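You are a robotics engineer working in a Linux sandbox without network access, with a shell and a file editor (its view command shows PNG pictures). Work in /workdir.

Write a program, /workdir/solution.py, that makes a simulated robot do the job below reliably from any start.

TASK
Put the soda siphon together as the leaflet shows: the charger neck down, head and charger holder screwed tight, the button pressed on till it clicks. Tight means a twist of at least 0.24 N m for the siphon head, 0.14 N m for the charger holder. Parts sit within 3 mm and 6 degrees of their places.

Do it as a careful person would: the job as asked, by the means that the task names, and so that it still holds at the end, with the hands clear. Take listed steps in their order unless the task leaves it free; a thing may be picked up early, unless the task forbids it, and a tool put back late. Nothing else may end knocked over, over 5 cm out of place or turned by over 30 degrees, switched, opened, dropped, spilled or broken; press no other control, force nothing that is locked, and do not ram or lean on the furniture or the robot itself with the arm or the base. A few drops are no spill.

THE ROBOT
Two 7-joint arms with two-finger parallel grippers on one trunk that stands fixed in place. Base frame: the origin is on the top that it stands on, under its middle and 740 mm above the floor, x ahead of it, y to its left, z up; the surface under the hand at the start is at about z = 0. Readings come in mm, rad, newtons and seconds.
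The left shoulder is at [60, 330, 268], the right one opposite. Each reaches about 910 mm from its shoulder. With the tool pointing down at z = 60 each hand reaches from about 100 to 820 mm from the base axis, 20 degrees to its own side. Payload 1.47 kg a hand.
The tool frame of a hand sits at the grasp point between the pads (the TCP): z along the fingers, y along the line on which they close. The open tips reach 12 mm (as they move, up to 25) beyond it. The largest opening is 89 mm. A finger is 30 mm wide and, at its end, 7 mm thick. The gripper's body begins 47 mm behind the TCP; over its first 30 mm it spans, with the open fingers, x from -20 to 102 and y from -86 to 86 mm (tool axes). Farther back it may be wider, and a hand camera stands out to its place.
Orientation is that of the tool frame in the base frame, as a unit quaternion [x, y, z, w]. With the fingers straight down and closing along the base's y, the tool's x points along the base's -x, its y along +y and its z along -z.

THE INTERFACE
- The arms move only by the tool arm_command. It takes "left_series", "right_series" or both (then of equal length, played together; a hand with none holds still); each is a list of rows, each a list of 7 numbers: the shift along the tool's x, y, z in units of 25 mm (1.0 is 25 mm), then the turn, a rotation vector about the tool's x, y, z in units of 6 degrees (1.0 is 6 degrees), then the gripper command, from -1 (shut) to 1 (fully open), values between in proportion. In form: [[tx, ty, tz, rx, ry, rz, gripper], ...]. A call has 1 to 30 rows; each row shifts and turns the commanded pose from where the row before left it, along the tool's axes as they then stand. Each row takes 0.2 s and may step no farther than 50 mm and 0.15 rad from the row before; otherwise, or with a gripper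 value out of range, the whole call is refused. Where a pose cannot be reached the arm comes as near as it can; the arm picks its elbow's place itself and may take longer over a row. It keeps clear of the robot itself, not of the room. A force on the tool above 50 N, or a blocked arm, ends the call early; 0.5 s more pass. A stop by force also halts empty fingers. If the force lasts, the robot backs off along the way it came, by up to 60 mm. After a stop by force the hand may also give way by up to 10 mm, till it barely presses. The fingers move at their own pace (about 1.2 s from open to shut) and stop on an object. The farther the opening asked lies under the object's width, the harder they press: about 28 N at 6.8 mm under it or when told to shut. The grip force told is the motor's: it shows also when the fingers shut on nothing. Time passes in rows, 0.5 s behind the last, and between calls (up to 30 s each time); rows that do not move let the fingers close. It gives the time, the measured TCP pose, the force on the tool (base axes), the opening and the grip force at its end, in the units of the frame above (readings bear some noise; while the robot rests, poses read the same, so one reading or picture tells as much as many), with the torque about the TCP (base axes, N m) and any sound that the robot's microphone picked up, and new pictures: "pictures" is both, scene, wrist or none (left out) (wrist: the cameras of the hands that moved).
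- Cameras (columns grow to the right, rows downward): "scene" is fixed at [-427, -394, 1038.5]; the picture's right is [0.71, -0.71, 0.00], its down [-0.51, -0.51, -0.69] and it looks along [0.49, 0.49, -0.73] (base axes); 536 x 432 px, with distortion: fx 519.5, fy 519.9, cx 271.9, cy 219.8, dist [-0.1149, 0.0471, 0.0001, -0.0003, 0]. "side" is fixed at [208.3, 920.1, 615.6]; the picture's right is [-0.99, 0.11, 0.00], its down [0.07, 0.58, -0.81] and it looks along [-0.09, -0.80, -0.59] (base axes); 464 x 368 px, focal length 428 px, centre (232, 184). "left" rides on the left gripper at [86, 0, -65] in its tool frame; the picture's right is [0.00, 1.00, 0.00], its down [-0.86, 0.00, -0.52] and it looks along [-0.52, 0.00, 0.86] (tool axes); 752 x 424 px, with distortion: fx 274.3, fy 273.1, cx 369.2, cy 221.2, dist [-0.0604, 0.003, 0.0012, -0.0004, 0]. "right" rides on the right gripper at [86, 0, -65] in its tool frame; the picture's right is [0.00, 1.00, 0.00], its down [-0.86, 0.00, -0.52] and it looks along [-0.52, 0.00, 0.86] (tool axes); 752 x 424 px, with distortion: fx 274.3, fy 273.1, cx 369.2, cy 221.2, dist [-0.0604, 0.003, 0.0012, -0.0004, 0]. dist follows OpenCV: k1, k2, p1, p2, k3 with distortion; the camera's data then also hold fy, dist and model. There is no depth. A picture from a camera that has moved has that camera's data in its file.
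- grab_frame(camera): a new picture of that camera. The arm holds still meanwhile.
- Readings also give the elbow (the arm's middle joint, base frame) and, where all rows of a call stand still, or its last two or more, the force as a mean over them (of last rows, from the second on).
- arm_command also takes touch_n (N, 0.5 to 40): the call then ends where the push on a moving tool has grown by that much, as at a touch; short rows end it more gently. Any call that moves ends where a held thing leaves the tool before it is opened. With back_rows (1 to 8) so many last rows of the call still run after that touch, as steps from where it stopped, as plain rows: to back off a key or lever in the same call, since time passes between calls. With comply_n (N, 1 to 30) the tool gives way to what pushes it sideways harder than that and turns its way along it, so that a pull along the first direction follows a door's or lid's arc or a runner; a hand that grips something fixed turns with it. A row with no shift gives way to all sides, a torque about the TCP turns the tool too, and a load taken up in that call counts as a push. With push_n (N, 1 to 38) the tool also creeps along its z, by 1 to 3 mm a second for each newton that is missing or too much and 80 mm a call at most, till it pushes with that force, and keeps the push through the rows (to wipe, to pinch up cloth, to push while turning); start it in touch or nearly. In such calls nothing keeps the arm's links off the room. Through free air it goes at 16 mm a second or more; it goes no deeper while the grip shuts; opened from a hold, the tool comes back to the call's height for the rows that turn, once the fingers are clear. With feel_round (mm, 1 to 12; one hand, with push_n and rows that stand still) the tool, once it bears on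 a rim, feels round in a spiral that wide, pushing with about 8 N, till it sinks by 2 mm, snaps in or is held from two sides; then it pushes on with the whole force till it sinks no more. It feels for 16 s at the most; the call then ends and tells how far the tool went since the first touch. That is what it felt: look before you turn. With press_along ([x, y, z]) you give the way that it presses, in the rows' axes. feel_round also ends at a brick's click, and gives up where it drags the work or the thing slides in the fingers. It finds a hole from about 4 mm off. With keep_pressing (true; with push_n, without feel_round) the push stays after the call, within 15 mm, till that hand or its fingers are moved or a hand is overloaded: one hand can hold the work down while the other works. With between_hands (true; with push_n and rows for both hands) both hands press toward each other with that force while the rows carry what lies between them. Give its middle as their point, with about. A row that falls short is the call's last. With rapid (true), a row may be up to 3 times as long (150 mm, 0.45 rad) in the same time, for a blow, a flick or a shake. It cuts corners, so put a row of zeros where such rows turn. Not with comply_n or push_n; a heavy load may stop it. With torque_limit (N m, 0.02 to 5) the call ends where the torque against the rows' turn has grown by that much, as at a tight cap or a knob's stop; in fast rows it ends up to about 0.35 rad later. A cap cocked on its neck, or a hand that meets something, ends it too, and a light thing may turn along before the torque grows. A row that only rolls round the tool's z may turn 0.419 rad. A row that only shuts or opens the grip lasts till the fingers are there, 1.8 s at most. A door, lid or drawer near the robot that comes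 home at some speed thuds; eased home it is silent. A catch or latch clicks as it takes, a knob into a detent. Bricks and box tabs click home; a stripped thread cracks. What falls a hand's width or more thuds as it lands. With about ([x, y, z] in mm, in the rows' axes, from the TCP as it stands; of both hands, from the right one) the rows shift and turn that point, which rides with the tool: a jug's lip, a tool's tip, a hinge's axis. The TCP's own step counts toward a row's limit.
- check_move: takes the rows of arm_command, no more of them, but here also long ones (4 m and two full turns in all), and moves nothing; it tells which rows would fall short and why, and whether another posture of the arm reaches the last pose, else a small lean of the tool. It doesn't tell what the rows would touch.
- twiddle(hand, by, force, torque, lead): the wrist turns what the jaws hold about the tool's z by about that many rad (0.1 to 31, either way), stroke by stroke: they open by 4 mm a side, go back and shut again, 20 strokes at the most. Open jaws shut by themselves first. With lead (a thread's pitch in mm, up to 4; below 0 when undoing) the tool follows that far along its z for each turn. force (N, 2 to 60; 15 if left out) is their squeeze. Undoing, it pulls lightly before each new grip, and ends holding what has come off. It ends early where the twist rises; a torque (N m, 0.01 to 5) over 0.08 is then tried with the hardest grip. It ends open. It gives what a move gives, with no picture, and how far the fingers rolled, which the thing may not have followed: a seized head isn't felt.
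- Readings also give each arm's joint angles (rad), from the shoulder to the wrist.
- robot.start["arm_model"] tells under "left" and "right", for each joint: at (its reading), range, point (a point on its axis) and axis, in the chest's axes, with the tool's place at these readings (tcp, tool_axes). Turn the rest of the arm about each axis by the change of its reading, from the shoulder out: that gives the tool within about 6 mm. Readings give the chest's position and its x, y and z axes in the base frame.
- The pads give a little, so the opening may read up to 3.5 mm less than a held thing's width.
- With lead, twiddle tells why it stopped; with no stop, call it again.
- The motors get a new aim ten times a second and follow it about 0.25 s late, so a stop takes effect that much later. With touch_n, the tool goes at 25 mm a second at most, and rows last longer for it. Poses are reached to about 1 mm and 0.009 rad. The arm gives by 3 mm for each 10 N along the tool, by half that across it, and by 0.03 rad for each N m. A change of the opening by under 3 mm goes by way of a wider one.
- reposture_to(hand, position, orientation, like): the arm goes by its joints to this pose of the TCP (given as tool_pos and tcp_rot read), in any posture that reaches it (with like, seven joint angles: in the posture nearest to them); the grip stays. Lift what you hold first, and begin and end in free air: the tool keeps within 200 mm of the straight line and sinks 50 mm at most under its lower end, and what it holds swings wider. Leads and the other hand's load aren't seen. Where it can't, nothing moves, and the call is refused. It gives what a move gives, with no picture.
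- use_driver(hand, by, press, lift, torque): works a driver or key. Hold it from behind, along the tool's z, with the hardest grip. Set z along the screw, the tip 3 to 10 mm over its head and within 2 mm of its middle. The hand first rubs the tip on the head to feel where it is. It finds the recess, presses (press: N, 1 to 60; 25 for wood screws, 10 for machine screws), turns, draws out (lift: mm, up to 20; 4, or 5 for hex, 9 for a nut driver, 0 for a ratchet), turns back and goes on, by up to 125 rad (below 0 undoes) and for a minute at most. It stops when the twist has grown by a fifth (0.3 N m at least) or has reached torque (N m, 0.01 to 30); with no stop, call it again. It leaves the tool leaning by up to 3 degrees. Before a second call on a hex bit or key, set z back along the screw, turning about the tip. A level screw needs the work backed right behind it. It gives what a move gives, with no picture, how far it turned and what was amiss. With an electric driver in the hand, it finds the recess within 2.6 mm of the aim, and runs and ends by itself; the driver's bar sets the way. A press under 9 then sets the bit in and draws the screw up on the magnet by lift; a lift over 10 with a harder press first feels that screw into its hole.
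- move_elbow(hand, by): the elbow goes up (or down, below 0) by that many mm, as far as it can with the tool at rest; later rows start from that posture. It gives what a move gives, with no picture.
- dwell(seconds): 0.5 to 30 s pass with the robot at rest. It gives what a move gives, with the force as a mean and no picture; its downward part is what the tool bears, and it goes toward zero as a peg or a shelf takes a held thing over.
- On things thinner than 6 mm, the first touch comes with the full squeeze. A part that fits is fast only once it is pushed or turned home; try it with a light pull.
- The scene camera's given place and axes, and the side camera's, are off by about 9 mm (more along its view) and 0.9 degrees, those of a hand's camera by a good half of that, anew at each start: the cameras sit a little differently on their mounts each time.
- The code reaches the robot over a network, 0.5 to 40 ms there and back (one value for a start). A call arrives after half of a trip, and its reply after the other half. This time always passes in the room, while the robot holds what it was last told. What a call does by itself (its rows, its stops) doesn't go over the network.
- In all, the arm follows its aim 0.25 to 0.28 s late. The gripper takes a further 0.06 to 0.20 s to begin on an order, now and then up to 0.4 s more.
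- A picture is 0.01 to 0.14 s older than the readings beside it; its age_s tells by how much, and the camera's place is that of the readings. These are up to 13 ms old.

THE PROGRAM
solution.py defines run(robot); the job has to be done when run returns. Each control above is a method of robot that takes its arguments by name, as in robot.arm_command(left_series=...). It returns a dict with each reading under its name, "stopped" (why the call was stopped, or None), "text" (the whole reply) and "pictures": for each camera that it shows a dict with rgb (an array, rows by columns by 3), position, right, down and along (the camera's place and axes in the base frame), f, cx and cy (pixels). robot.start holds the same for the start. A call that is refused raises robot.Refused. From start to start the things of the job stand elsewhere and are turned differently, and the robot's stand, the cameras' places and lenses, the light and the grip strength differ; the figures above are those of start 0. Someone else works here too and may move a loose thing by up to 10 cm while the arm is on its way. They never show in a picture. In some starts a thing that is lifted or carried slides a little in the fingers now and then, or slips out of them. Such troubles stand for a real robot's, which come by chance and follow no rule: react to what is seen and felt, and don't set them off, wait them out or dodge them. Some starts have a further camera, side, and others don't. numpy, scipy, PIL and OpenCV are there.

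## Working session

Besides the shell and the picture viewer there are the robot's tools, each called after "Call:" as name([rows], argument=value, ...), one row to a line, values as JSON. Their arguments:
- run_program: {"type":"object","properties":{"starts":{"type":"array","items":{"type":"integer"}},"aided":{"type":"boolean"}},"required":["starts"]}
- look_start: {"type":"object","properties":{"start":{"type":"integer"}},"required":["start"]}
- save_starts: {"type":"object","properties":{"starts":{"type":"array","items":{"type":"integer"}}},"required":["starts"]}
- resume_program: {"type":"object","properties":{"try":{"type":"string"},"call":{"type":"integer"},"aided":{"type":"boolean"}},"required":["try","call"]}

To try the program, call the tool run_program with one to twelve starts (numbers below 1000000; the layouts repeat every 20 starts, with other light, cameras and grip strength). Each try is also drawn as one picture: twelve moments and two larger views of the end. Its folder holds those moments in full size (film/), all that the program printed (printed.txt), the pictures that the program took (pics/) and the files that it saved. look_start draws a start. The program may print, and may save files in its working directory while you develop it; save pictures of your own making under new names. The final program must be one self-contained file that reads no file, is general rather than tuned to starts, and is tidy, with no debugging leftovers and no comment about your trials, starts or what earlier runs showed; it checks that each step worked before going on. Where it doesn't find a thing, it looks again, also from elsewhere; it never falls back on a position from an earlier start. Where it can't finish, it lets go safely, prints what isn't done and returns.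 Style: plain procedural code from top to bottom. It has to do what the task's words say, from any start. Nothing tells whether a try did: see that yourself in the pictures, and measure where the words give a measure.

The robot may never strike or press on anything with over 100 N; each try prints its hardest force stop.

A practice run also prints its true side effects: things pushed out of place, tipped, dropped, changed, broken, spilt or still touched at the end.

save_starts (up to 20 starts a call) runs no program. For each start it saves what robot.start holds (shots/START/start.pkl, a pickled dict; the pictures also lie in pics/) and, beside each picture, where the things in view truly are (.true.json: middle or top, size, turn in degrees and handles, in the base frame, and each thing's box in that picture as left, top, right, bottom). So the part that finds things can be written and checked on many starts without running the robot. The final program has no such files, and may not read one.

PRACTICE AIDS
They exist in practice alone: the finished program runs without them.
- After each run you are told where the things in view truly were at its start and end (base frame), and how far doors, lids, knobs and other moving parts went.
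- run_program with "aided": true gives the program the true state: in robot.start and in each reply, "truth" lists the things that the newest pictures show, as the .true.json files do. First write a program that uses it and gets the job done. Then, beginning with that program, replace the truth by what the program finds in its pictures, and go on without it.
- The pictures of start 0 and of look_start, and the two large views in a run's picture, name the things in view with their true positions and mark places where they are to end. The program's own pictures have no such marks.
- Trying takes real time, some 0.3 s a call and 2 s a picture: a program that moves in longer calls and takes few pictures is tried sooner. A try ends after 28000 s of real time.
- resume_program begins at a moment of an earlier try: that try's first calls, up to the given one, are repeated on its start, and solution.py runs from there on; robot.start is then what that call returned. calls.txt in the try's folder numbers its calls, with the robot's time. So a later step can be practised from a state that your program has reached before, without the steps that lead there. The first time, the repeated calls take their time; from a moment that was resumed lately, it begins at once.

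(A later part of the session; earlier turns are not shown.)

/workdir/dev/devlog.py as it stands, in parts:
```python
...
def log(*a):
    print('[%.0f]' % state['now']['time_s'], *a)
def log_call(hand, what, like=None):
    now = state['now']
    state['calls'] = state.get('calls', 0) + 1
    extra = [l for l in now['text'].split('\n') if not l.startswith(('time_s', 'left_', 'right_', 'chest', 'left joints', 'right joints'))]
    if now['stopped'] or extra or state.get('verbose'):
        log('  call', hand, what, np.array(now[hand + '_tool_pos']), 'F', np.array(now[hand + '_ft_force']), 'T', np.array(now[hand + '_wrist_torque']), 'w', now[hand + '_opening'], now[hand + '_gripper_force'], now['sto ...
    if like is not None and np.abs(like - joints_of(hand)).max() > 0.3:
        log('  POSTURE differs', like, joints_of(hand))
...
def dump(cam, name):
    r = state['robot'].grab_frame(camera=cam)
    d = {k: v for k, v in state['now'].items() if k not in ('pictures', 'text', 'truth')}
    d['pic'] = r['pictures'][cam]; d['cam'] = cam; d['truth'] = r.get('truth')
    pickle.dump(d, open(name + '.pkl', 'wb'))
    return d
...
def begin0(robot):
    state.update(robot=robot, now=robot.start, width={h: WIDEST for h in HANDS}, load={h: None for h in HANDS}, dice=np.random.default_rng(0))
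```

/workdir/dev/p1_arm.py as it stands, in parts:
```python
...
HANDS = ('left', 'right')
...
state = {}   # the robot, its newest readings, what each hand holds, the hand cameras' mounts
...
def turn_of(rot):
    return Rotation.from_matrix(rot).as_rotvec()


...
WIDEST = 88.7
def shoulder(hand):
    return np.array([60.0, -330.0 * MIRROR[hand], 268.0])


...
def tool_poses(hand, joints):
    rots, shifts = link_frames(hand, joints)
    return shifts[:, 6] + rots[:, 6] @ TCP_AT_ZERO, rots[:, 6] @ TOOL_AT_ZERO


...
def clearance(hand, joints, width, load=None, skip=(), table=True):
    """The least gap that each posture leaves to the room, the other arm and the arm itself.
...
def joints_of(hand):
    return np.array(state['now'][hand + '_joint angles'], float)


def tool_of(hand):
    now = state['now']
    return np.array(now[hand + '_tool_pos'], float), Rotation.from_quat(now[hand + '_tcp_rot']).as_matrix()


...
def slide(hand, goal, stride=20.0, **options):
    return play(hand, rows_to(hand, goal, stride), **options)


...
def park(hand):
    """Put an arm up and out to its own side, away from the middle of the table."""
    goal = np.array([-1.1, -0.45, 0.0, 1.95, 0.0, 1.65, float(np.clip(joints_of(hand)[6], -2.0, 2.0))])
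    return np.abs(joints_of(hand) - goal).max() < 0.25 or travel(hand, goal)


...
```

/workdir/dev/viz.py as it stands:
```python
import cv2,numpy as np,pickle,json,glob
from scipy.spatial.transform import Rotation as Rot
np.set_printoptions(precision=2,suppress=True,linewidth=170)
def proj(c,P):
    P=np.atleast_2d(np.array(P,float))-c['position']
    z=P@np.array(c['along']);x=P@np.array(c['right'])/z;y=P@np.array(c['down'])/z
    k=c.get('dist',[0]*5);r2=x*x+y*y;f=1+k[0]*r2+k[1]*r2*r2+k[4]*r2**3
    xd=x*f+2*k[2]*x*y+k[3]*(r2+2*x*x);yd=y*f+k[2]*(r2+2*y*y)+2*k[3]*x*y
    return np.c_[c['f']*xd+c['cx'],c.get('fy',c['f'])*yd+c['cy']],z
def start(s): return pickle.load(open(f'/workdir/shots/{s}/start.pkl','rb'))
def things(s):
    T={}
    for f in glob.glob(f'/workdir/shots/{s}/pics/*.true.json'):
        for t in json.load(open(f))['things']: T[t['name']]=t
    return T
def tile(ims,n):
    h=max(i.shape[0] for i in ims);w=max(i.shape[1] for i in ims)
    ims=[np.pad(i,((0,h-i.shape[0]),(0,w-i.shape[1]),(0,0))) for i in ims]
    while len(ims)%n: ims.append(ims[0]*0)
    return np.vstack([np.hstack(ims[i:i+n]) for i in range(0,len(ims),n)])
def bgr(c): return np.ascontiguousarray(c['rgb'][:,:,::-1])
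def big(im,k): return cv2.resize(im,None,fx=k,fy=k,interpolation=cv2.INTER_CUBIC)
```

```bash
cd /workdir; grep -n -v "True \[" runs/004_start6/printed.txt | head -24 | cut -c1-420
```

```text
1:[4] park True
2:[5]   call right reposture [ 524.7 -174.8  413. ] F [-0.4  1.1 -0.1] T [-0.12 -0.05  0.02] w 88.7 0.0 stopped (right hand): the force on the tool passed its limit at 50 N (the readings are from after the stop); the commanded pose is now the measured one ['stops so far: 1, the hardest at 50 N', 'stopped (right hand): the force on the tool passed its limit at 50 N (the readings are from after the stop); the commanded
3:[5]   POSTURE differs [-0.27 -0.1   0.09  1.59 -0.02  1.65 -2.2 ] [ 0.32  0.1   0.02  1.39 -0.03  1.66 -2.31]
4:[5] park False
6:[7]   call left reposture [371.1 376.8 404.1] F [ 0.3 -1.3  0.1] T [0.02 0.03 0.  ] w 88.8 0.0  ['stops so far: 1, the hardest at 50 N']
7:[9]   call left reposture [268.3 114.2 400.5] F [0.1 0.4 0.3] T [ 0.02 -0.01  0.01] w 88.8 0.1  ['stops so far: 1, the hardest at 50 N']
9:[10]   call left reposture [358.9 300.5 400.4] F [-0.3  0.9  0.4] T [0.   0.02 0.  ] w 88.8 0.0  ['stops so far: 1, the hardest at 50 N']
11:[12]   call left reposture [289.7 567.3 400.5] F [ 0.1 -0.2 -0.3] T [0.01 0.01 0.01] w 88.8 0.0  ['stops so far: 1, the hardest at 50 N']
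13:[15]   call left reposture [194.5 632.  400. ] F [-0.6 -0.6  0.1] T [-0.04  0.03 -0.01] w 88.8 0.0  ['stops so far: 1, the hardest at 50 N']
14:[17]   call left reposture [ 83.1 659.1 400. ] F [-0.9 -0.3  0.3] T [-0.04  0.03  0.01] w 88.8 0.0  ['stops so far: 1, the hardest at 50 N']
16:[19]   call left reposture [261.8 611.2 397.8] F [ 0.3 -0.3 -0.3] T [-0.01  0.01 -0.01] w 88.8 0.1  ['stops so far: 1, the hardest at 50 N']
17:[20]   call left reposture [392.  470.1 399.3] F [-0.4 -0.6  0.1] T [0.01 0.02 0.01] w 88.8 0.1  ['stops so far: 1, the hardest at 50 N']
19:[22]   call left reposture [356.6 126.5 399.9] F [-0.3 -1.   0.4] T [0.01 0.02 0.02] w 88.8 0.0  ['stops so far: 1, the hardest at 50 N']
21:[24]   call left reposture [132.   69.7 400.5] F [ 0.3  0.4 -0.1] T [0.01 0.   0.01] w 88.8 0.1  ['stops so far: 1, the hardest at 50 N']
23:[27]   call left reposture [124.   98.6 400.1] F [0.3 0.4 0.5] T [ 0.01 -0.01  0.01] w 88.8 0.1  ['stops so far: 1, the hardest at 50 N']
24:[29]   call left reposture [297.1 202.5 404.8] F [0.9 0.5 0.4] T [0.   0.03 0.02] w 88.8 0.1  ['stops so far: 1, the hardest at 50 N']
25:[30]   call left reposture [345.5 419.9 408.1] F [-0.6  0.1  0.7] T [0.   0.01 0.01] w 88.8 0.0  ['stops so far: 1, the hardest at 50 N']
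26:[33]   call left reposture [210.1 623.9 408.5] F [ 0.1 -0.1 -0.3] T [ 0.02 -0.03 -0.03] w 88.8 0.1  ['stops so far: 1, the hardest at 50 N']
28:[36]   call right reposture [ 394.  -119.2  417.9] F [ 0.2 -0.5 -0.4] T [ 0.   -0.01  0.02] w 88.7 0.1  ['stops so far: 1, the hardest at 50 N']
29:[40]   call right reposture [ 268.4 -115.2  400.2] F [-0.1  0.5 -0.7] T [-0.02 -0.03  0.  ] w 88.7 0.0  ['stops so far: 1, the hardest at 50 N']
31:[42]   call right reposture [ 358.1 -300.4  400.1] F [-0.5 -0.1 -0.1] T [ 0.01 -0.03 -0.01] w 88.7 0.0  ['stops so far: 1, the hardest at 50 N']
33:[43]   call right reposture [ 361.4 -321.3  402.2] F [-0.8 -0.1  0.2] T [-0.02 -0.01 -0.01] w 86.5 1.6 stopped (right hand): the force on the tool passed its limit at 51 N (the readings are from after the stop); the commanded pose is now the measured one ['stops so far: 2, the hardest at 51 N', 'stopped (right hand): the force on the tool passed its limit at 51 N (the readings are from after the stop); the command
34:[43]   POSTURE differs [-0.8  -0.21  0.04  1.74 -0.05  1.91  2.93] [-0.03 -0.71  0.04  2.2   0.02  1.48  2.91]
36:[44]   call right reposture [ 356.4 -328.5  400.8] F [-0.4  0.4  0.9] T [-0.03 -0.01  0.  ] w 81.1 0.8 stopped (right hand): the force on the tool passed its limit at 61 N (the readings are from after the stop); the commanded pose is now the measured one ['stops so far: 3, the hardest at 61 N', 'stopped (right hand): the force on the tool passed its limit at 61 N (the readings are from after the stop); the command
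```

View /workdir/runs/004_start6/film.png

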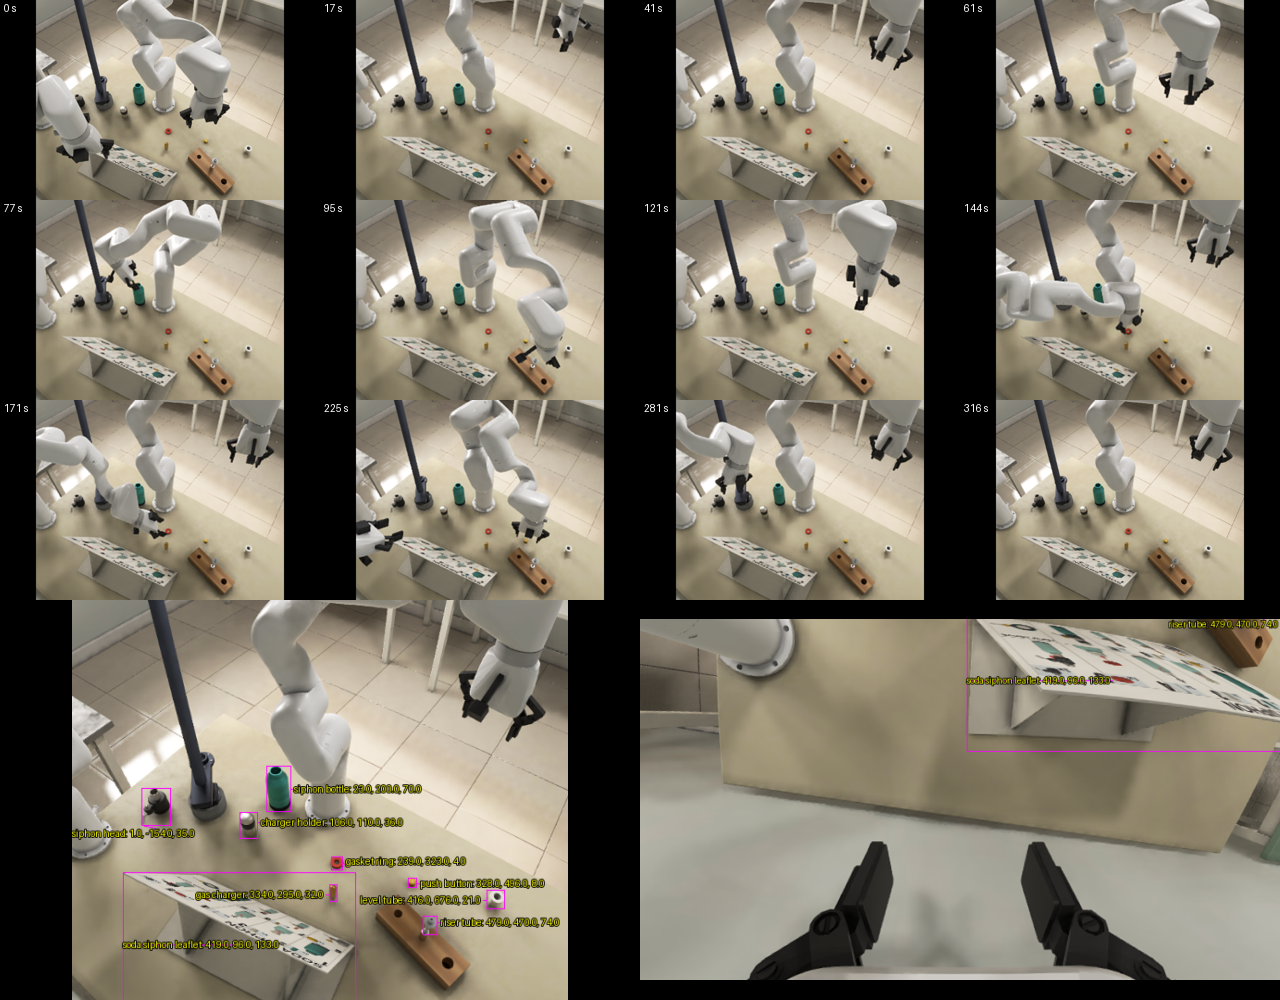

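```bash
cd /workdir; python3 - <<'E'
L=open('runs/004_start6/printed.txt').read().split('\n')
for i,l in enumerate(L):
    if 'POSTURE' in l and 'stopped' not in L[i-1]:
        for k in (i-3,i-2,i-1,i): print(L[k][:130], 'STOP' if 'stopped' in L[k] else '')
        print()
    if 'refused' in l or 'no route' in l: print(l[:300])
E
cat > /tmp/g.py <<'E'
import sys;sys.path.insert(0,'dev')
from viz import *
xs=np.arange(900,-400,-4.);ys=np.arange(1000,-1000,-4.)
X,Y=np.meshgrid(xs,ys,indexing='ij');P=np.c_[X.ravel(),Y.ravel(),0*X.ravel()]
ims=[]
for s in range(20):
    st=start(s);acc=np.zeros((len(P),3));n=np.zeros(len(P));st_=[]
    for cn in('left','right','scene','side'):
        c=st['pictures'][cn];u,z=proj(c,P);h,w=c['rgb'].shape[:2]
        D=P-c['position'];r2=((D@c['right'])**2+(D@c['down'])**2)/z**2
        ok=(z>0)&(u[:,0]>0)&(u[:,0]<w-1)&(u[:,1]>0)&(u[:,1]<h-1)&(r2<3)
        col=np.full((len(P),3),np.nan);col[ok]=bgr(c)[u[ok,1].astype(int),u[ok,0].astype(int)];st_.append(col)
    A=np.array(st_);sat=np.nan_to_num((A[...,2]-A[...,0])/(A[...,2]+30),nan=-9)
    im=np.nan_to_num(A[sat.argmax(0),np.arange(len(P))]).reshape(len(xs),len(ys),3).astype(np.uint8).copy()
    for x,y in((60,330),(60,-330),(0,0)): cv2.circle(im,(int((1000-y)/4),int((900-x)/4)),14,(0,0,255),1)
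    for h in('left','right'):
        x,y,_=st[h+'_tool_pos'];cv2.circle(im,(int((1000-y)/4),int((900-x)/4)),5,(255,0,0),-1)
    cv2.putText(im,str(s),(5,20),0,0.7,(0,0,255),2);ims.append(im)
cv2.imwrite('v/a.png',tile(ims,4))
E
python3 /tmp/g.py
```

```text
[78] no route left [ 2.57 -0.53  0.08  2.76 -0.3   1.59 -0.41]
[155] no route right [ 0.62  0.82  0.85  1.99  0.9  -0.32  1.67]
[155] no route right [ 0.83  0.67  0.51  1.89 -1.94  0.39 -1.24]
[171] no route right [ 1.22  0.62  0.07  1.86  0.27  0.28 -0.55]
[171] no route right [ 1.84  0.76 -0.64  1.78  1.09  0.54 -1.05]
[171] no route right [ 0.63  0.78  0.68  1.82 -0.78  0.39  0.18]
[171] no route right [ 1.56  1.01 -0.7   1.26  1.07  1.23 -1.98]
[171] no route right [ 2.38 -0.93 -0.57  3.06 -0.54  1.01 -1.34]
[171] no route right [ 1.49 -0.91  0.58  3.05  0.54  0.99 -2.64]
[171] no route right [ 2.02 -0.85  0.    3.09  0.    0.91  1.49]
[171] no route right [ 1.94 -0.87 -0.    3.1  -0.    0.92 -1.2 ]
[171] no route right [ 1.65 -0.54 -0.11  2.96  0.4   1.    0.78]
[171] no route right [ 2.14 -0.3   0.04  2.75 -0.19  1.11 -0.31]
[171] no route right [ 1.37 -0.44  0.85  2.75  0.12  1.1  -0.6 ]
[171] no route right [ 2.25 -0.43  0.09  2.87 -0.33  1.04 -0.6 ]
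[171] no route right [ 2.6  -0.3   0.16  2.87 -0.59  1.15 -0.52]
[171] no route right [ 2.44 -0.07  0.09  2.62 -0.42  1.26 -0.35]
[171] no route right [ 3.01 -0.31 -0.27  2.86 -0.69  1.22 -0.43]
[213] no route right [-1.1  -0.45  0.    1.95  0.    1.65  0.96]
[290]   call right reposture [356.1 108.3 296.3] F [-0.8  0.1  1.5] T [-0.01 -0.01 -0.01] w 73.3 0.1  ['hardest press of base, tru 
[291]   call right reposture [257.   -8.9 475.8] F [-0.7 -0.2 -0.1] T [-0.02 -0.01  0.01] w 73.3 0.1  ['hardest press of base, tru 
[295]   call right reposture [ 173.5 -184.9  541.3] F [0.3 0.3 0.2] T [ 0.   -0.03  0.  ] w 73.3 0.0  ['hardest press of base, tru 
[295]   POSTURE differs [ 1.14 -1.16 -0.05  2.08 -0.1   1.62 -0.11] [ 0.21 -0.66  0.07  1.66 -2.71 -1.65  2.38] 
```

View /workdir/v/a.png

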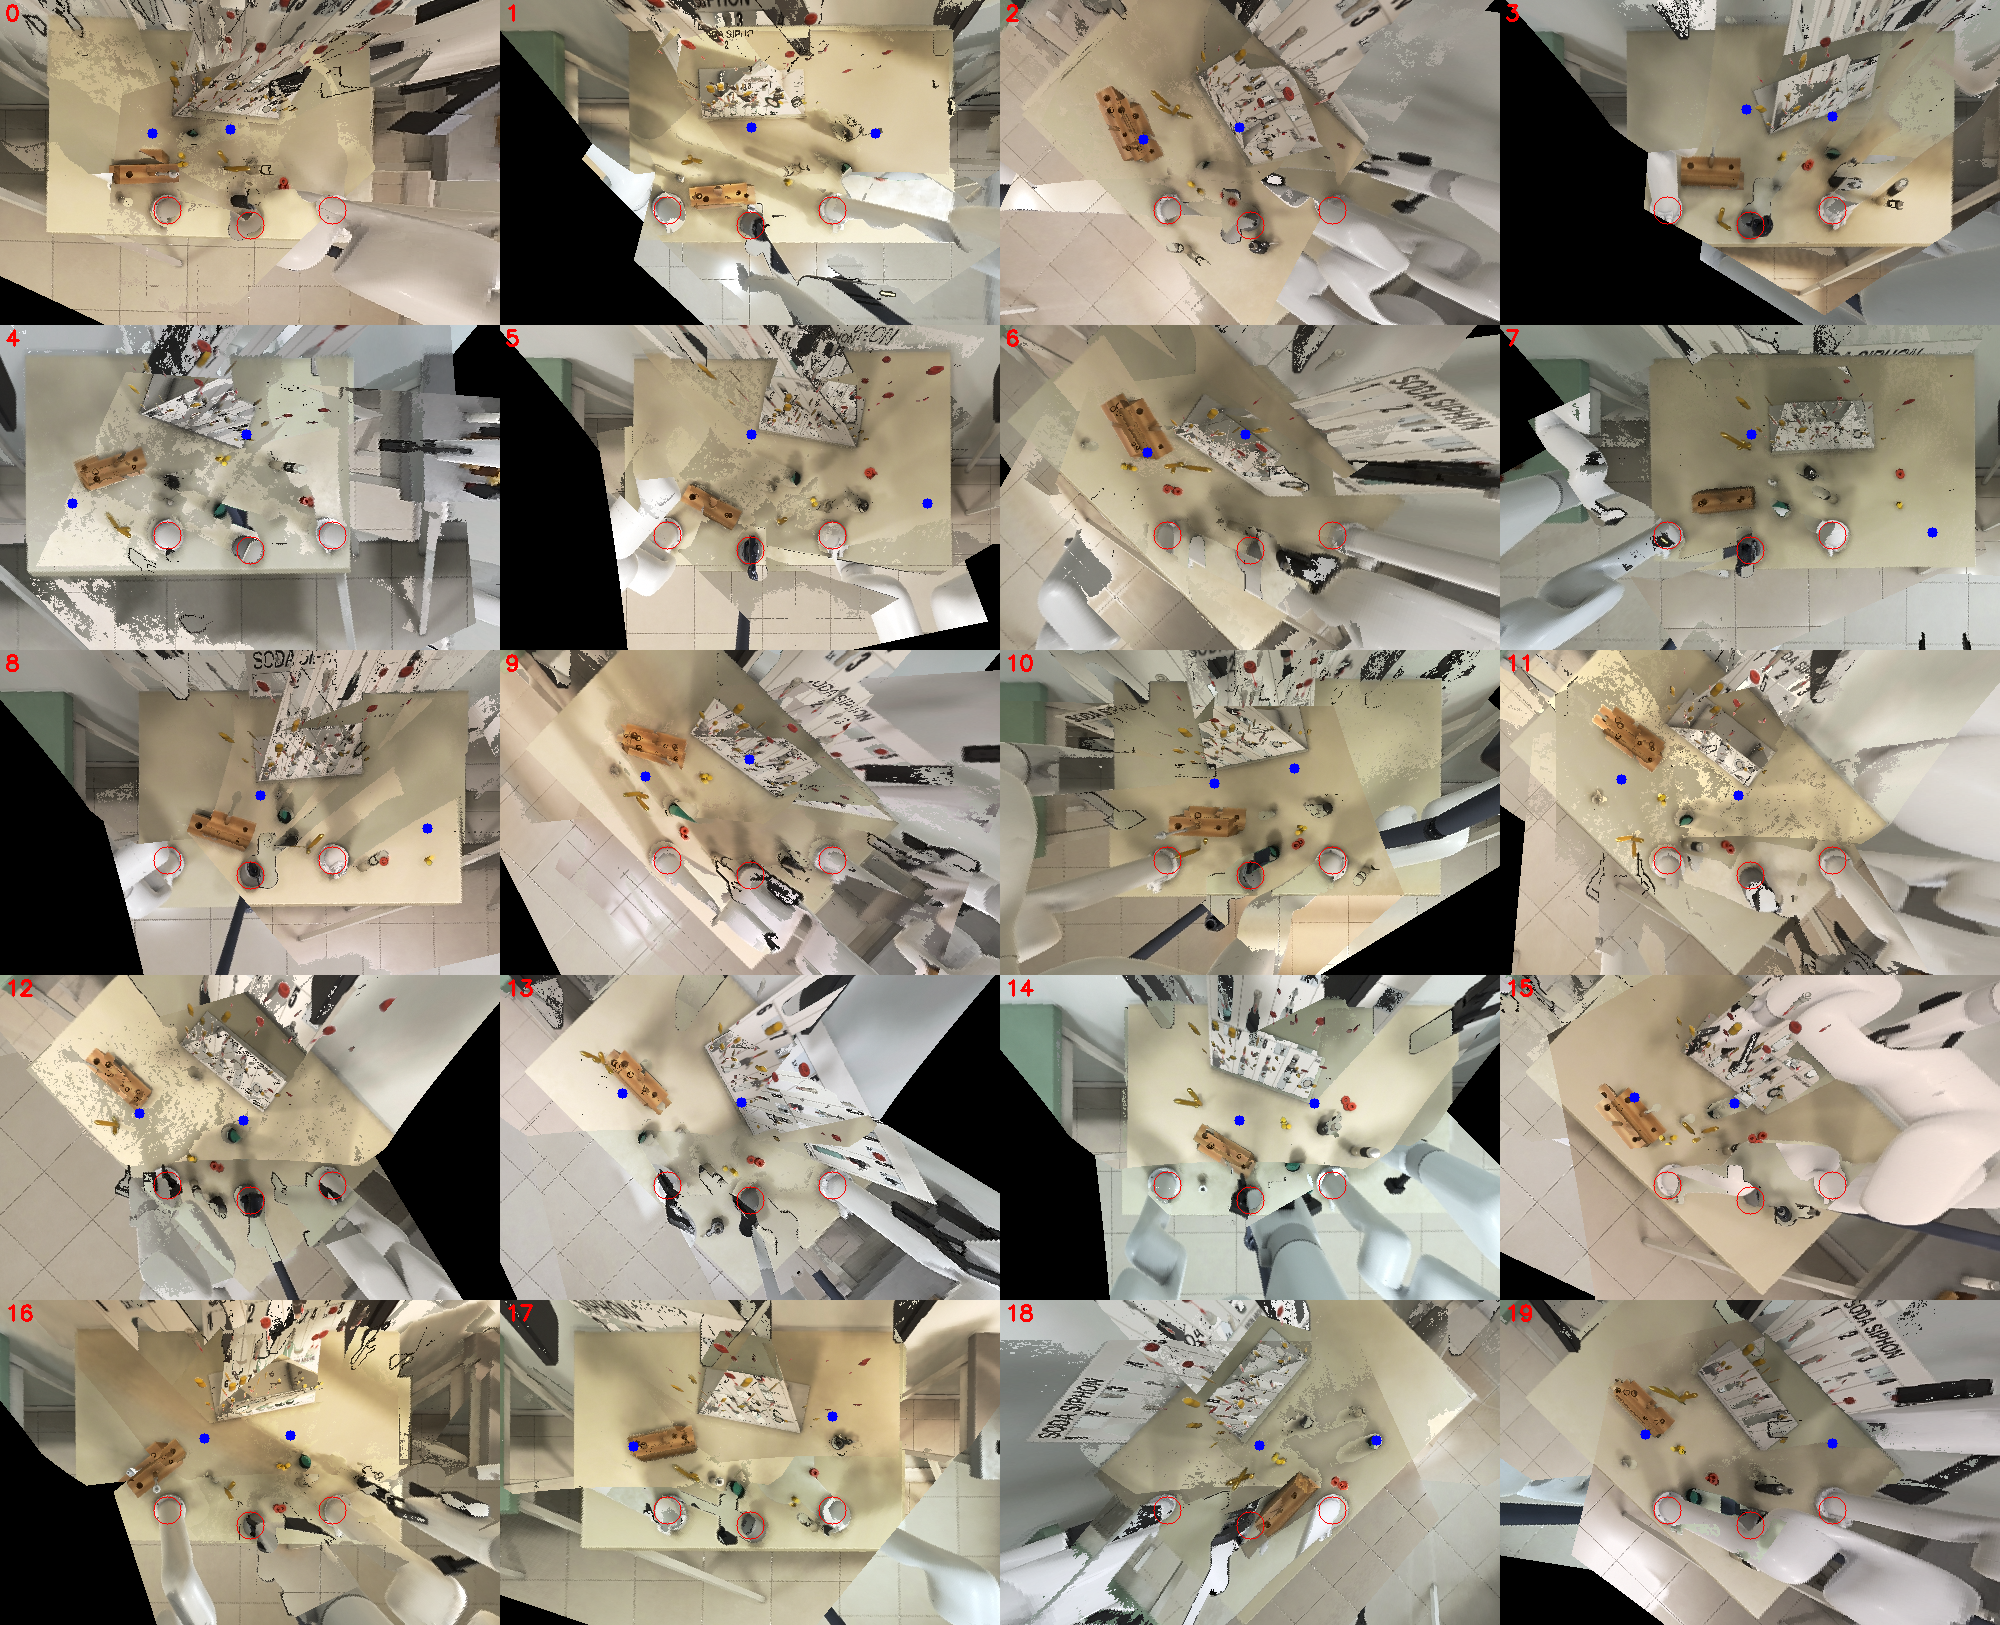

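```bash
cd /workdir
python3 - <<'E'
import re
s=open('/workdir/dev/devlog.py').read()
s=s.replace("'left joints', 'right joints'))]","'left joints', 'right joints', 'stops so far', 'hardest press', 'stopped ('))]").replace("now['stopped'] or ''","(now['stopped'] or '')[:110]")
open('/workdir/dev/devlog.py','w').write(s)
E
cat > dev/x_probe.py <<'E'

def rp(h, j):
    j = np.array(j, float); p, r = tool_poses(h, j[None])
    t = state['now']['time_s']
    try:
        state['now'] = state['robot'].reposture_to(hand=h, position=p[0].tolist(), orientation=Rotation.from_matrix(r[0]).as_quat().tolist(), like=j.tolist())
        log(j, joints_of(h), 'DIFF' if np.abs(j - joints_of(h)).max() > .3 else '', round(state['now']['time_s'] - t, 1), clearance(h, j[None], WIDEST), state['now']['stopped'])
    except state['robot'].Refused as e: log(j, 'refused', e)
def run(robot):
    begin0(robot)
    for h in HANDS:
        p, r = tool_of(h); slide(h, (np.array([p[0], p[1], 400]), r), 40)
    for h in HANDS: park(h)
    h = 'right'
    base = [0.3, -0.45, 0, 1.95, 0, 1.65, 0]
    for j in ([1.2, -0.6, 0, 1.9, 0, 1.65, 0], [1.14, -0.9, -0.05, 2.08, -0.1, 1.62, -0.11], [1.14, -1.16, -0.05, 2.08, -0.1, 1.62, -0.11], base, [0.3, -1.3, 0, 2.3, 0, 1.6, 0], base, [0.3, -1.1, 0, 2.6, 0, 1.6, 0], base, [0.3, -0.8, 0.9, 2.2, 0.5, 1.6, 0], base, [0.3, -0.45, 0, 1.95, 0, 1.65, 3.0], [0.3, -0.45, 0, 1.95, 0, 1.65, -3.0], base):
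        rp(h, j)
    # small corrections
    p0, r0 = tool_of(h)
    for d in ([1, 0, 0], [1, 0, 0], [0, 0.5, 0], [0, 0.5, 0], [0, 0, -1], [0, 0, -1], [0, 0, 0], [-2, -1, 2], [0, 0, 0]):
        p, r = tool_of(h); slide(h, (p + d, r)); p1, r1 = tool_of(h); log(d, p1 - p, np.degrees(turn_of(r1 @ r.T)))
    for k in range(3):
        goal = (p0 + np.random.normal(size=3) * 40, r0)
        for i in range(4):
            slide(h, goal); p1, r1 = tool_of(h); log(k, i, p1 - goal[0], np.degrees(turn_of(r1 @ r0.T)))
        state['now'] = robot.dwell(seconds=1); p1, r1 = tool_of(h); log('dwell', p1 - goal[0], np.degrees(turn_of(r1 @ r0.T)))
E
cat dev/p1_arm.py dev/devlog.py dev/x_probe.py > solution.py
```

```text
(no output)
```

Call:
run_program(starts=[7])

```text
start 7: the program ran to its end; ended at 72 s after 42 calls; force stops 0; side effects: none; picture: runs/005_start7/film.png
truly, at the start (base frame, mm): siphon bottle middle [165.0, -130.0, 70.0], turned 137.0 degrees; level tube middle [269.0, -97.0, 21.0], turned 78.0 degrees; riser tube middle [197.0, 96.0, 74.0], turned -85.0 degrees; gasket ring middle [304.0, -600.0, 4.0], turned 104.0 degrees; gas charger middle [414.0, 10.0, 32.0], turned -60.0 degrees; siphon head middle [301.0, -260.0, 35.0], turned -114.0 degrees; push button middle [176.0, -598.0, 8.0], turned -55.0 degrees; charger holder middle [207.0, -330.0, 36.0], turned 57.0 degrees; soda siphon leaflet middle [493.0, -284.0, 133.0], turned -88.0 degrees; tube holder middle [197.0, 96.0, 38.0], turned -85.0 degrees
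truly, at the end (base frame, mm): siphon bottle middle [165.0, -130.0, 70.0], turned 137.0 degrees; level tube middle [269.0, -97.0, 21.0], turned 78.0 degrees; riser tube middle [197.0, 96.0, 74.0], turned -85.0 degrees; gasket ring middle [304.0, -600.0, 4.0], turned 104.0 degrees; gas charger middle [414.0, 10.0, 32.0], turned -60.0 degrees; siphon head middle [301.0, -260.0, 35.0], turned -114.0 degrees; push button middle [176.0, -598.0, 8.0], turned -55.0 degrees; charger holder middle [207.0, -330.0, 36.0], turned 57.0 degrees; soda siphon leaflet middle [493.0, -284.0, 133.0], turned -88.0 degrees
6   0.03  1.9   0.02  1.65 -0.02]  3.2 [136.4] None
[11] [ 1.14 -0.9  -0.05  2.08 -0.1   1.62 -0.11] [ 1.11 -0.9  -0.04  2.08 -0.08  1.62 -0.13]  1.1 [139.26] None
[12] [ 1.14 -1.16 -0.05  2.08 -0.1   1.62 -0.11] [ 1.09 -1.16 -0.05  2.08 -0.07  1.62 -0.14]  1.0 [129.67] None
[14] [ 0.3  -0.45  0.    1.95  0.    1.65  0.  ] [ 0.29 -0.45  0.    1.95  0.    1.65  0.  ]  1.6 [136.4] None
[20] [ 0.3 -1.3  0.   2.3  0.   1.6  0. ] [-0.38 -0.81  0.08  1.95 -2.78 -1.54  2.61] DIFF 5.9 [119.58] None
[25] [ 0.3  -0.45  0.    1.95  0.    1.65  0.  ] [ 0.3  -0.45  0.    1.95  0.    1.65  0.  ]  5.2 [136.4] None
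[27] [ 0.3 -1.1  0.   2.6  0.   1.6  0. ] [ 0.29 -1.1   0.    2.6   0.    1.6  -0.01]  1.5 [108.88] None
[28] [ 0.3  -0.45  0.    1.95  0.    1.65  0.  ] [ 0.28 -0.45  0.01  1.95  0.01  1.65 -0.01]  1.6 [136.4] None
[30] [ 0.3 -0.8  0.9  2.2  0.5  1.6  0. ] [ 0.33 -0.77  0.89  2.2   0.48  1.58  0.03]  1.9 [46.22] None
[33] [ 0.3  -0.45  0.    1.95  0.    1.65  0.  ] [ 0.29 -0.45  0.01  1.95  0.01  1.65 -0.  ]  2.5 [136.4] None
[37] [ 0.3  -0.45  0.    1.95  0.    1.65  3.  ] [ 0.29 -0.45  0.    1.95  0.    1.65  2.99]  4.8 [118.85] None
[45] [ 0.3  -0.45  0.    1.95  0.    1.65 -3.  ] [ 0.33 -0.45 -0.02  1.95 -0.01  1.65 -2.99]  7.4 [118.85] None
[49] [ 0.3  -0.45  0.    1.95  0.    1.65  0.  ] [ 0.28 -0.45  0.01  1.95  0.01  1.65 -0.  ]  4.1 [136.4] None
[50] [1, 0, 0] [0.  0.1 0.1] [ 0.   -0.    0.11]
[50] [1, 0, 0] [ 1.6  0.3 -0.2] [0. 0. 0.]
[51] [0, 0.5, 0] [-0.1  0.   0.2] [0. 0. 0.]
[52] [0, 0.5, 0] [0.6 0.9 0. ] [0. 0. 0.]
[52] [0, 0, -1] [-0.1 -0.2 -1.1] [0. 0. 0.]
[53] [0, 0, -1] [ 1.  -0.6 -1.2] [-0.    0.   -0.11]
[54] [0, 0, 0] [-0.1  0.1  0.1] [ 0.   -0.    0.11]
[55] [-2, -1, 2] [-3.   0.2  2.2] [0. 0. 0.]
[55] [0, 0, 0] [ 0.1 -0.1 -0.2] [0. 0. 0.]
[56] 0 0 [-0.51 -1.12  0.53] [0. 0. 0.]
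[57] 0 1 [ 0.59 -0.12 -0.47] [ 0.   -0.    0.11]
[58] 0 2 [ 0.49 -0.22 -0.27] [0. 0. 0.]
[59] 0 3 [-0.71  0.28  0.73] [ 0.   -0.    0.11]
[60] dwell [-0.61  0.18  0.63] [ 0.   -0.    0.11]
[63] 1 0 [ 1.67 -1.48 -3.13] [-0.11 -0.02  0.11]
[63] 1 1 [-0.93  1.32  1.17] [ 0.   -0.    0.11]
[64] 1 2 [-0.63 -0.28  0.27] [-0.   -0.   -0.47]
[65] 1 3 [ 0.87  0.02 -0.03] [ 0.   -0.    0.11]
[66] dwell [ 0.87  0.02 -0.03] [ 0.   -0.    0.11]
[69] 2 0 [-2.24 -0.47 -0.96] [0. 0. 0.]
[69] 2 1 [0.26 1.03 1.04] [ 0.   -0.    0.11]
[70] 2 2 [ 0.56 -0.67  0.84] [ 0.   -0.    0.11]
[71] 2 3 [ 0.26  0.73 -0.86] [ 0.   -0.    0.11]
[72] dwell [ 0.26  0.63 -0.86] [ 0.   -0.    0.11]
```

```bash
cd /workdir
cat > /tmp/g.py <<'E'
import sys;sys.path.insert(0,'dev')
from viz import *
T=things(7);ims=[]
for n,l,z,r in(('level','level tube',22,60),('riser','riser tube',115,60),('gasket','gasket ring',4,50),('button','push button',8,40),('charger','gas charger',32,70),('holder','charger holder',36,85)):
    for k in (1,2,3) if n!='holder' else (1,2,3):
        try: d=pickle.load(open(f'runs/004_start7/cu_{n}_{k}.pkl','rb'))
        except Exception: continue
        c=d['pic'];u,_=proj(c,T[l]['centre'][:2]+[z]);x,y=u[0].astype(int)
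        im=cv2.rotate(bgr(c)[max(0,y-r):y+r,x-r:x+r],cv2.ROTATE_180);ims.append(cv2.resize(im,(330,330),interpolation=cv2.INTER_CUBIC))
cv2.imwrite('v/a.png',tile(ims,6))
E
python3 /tmp/g.py
```

```text
(no output)
```

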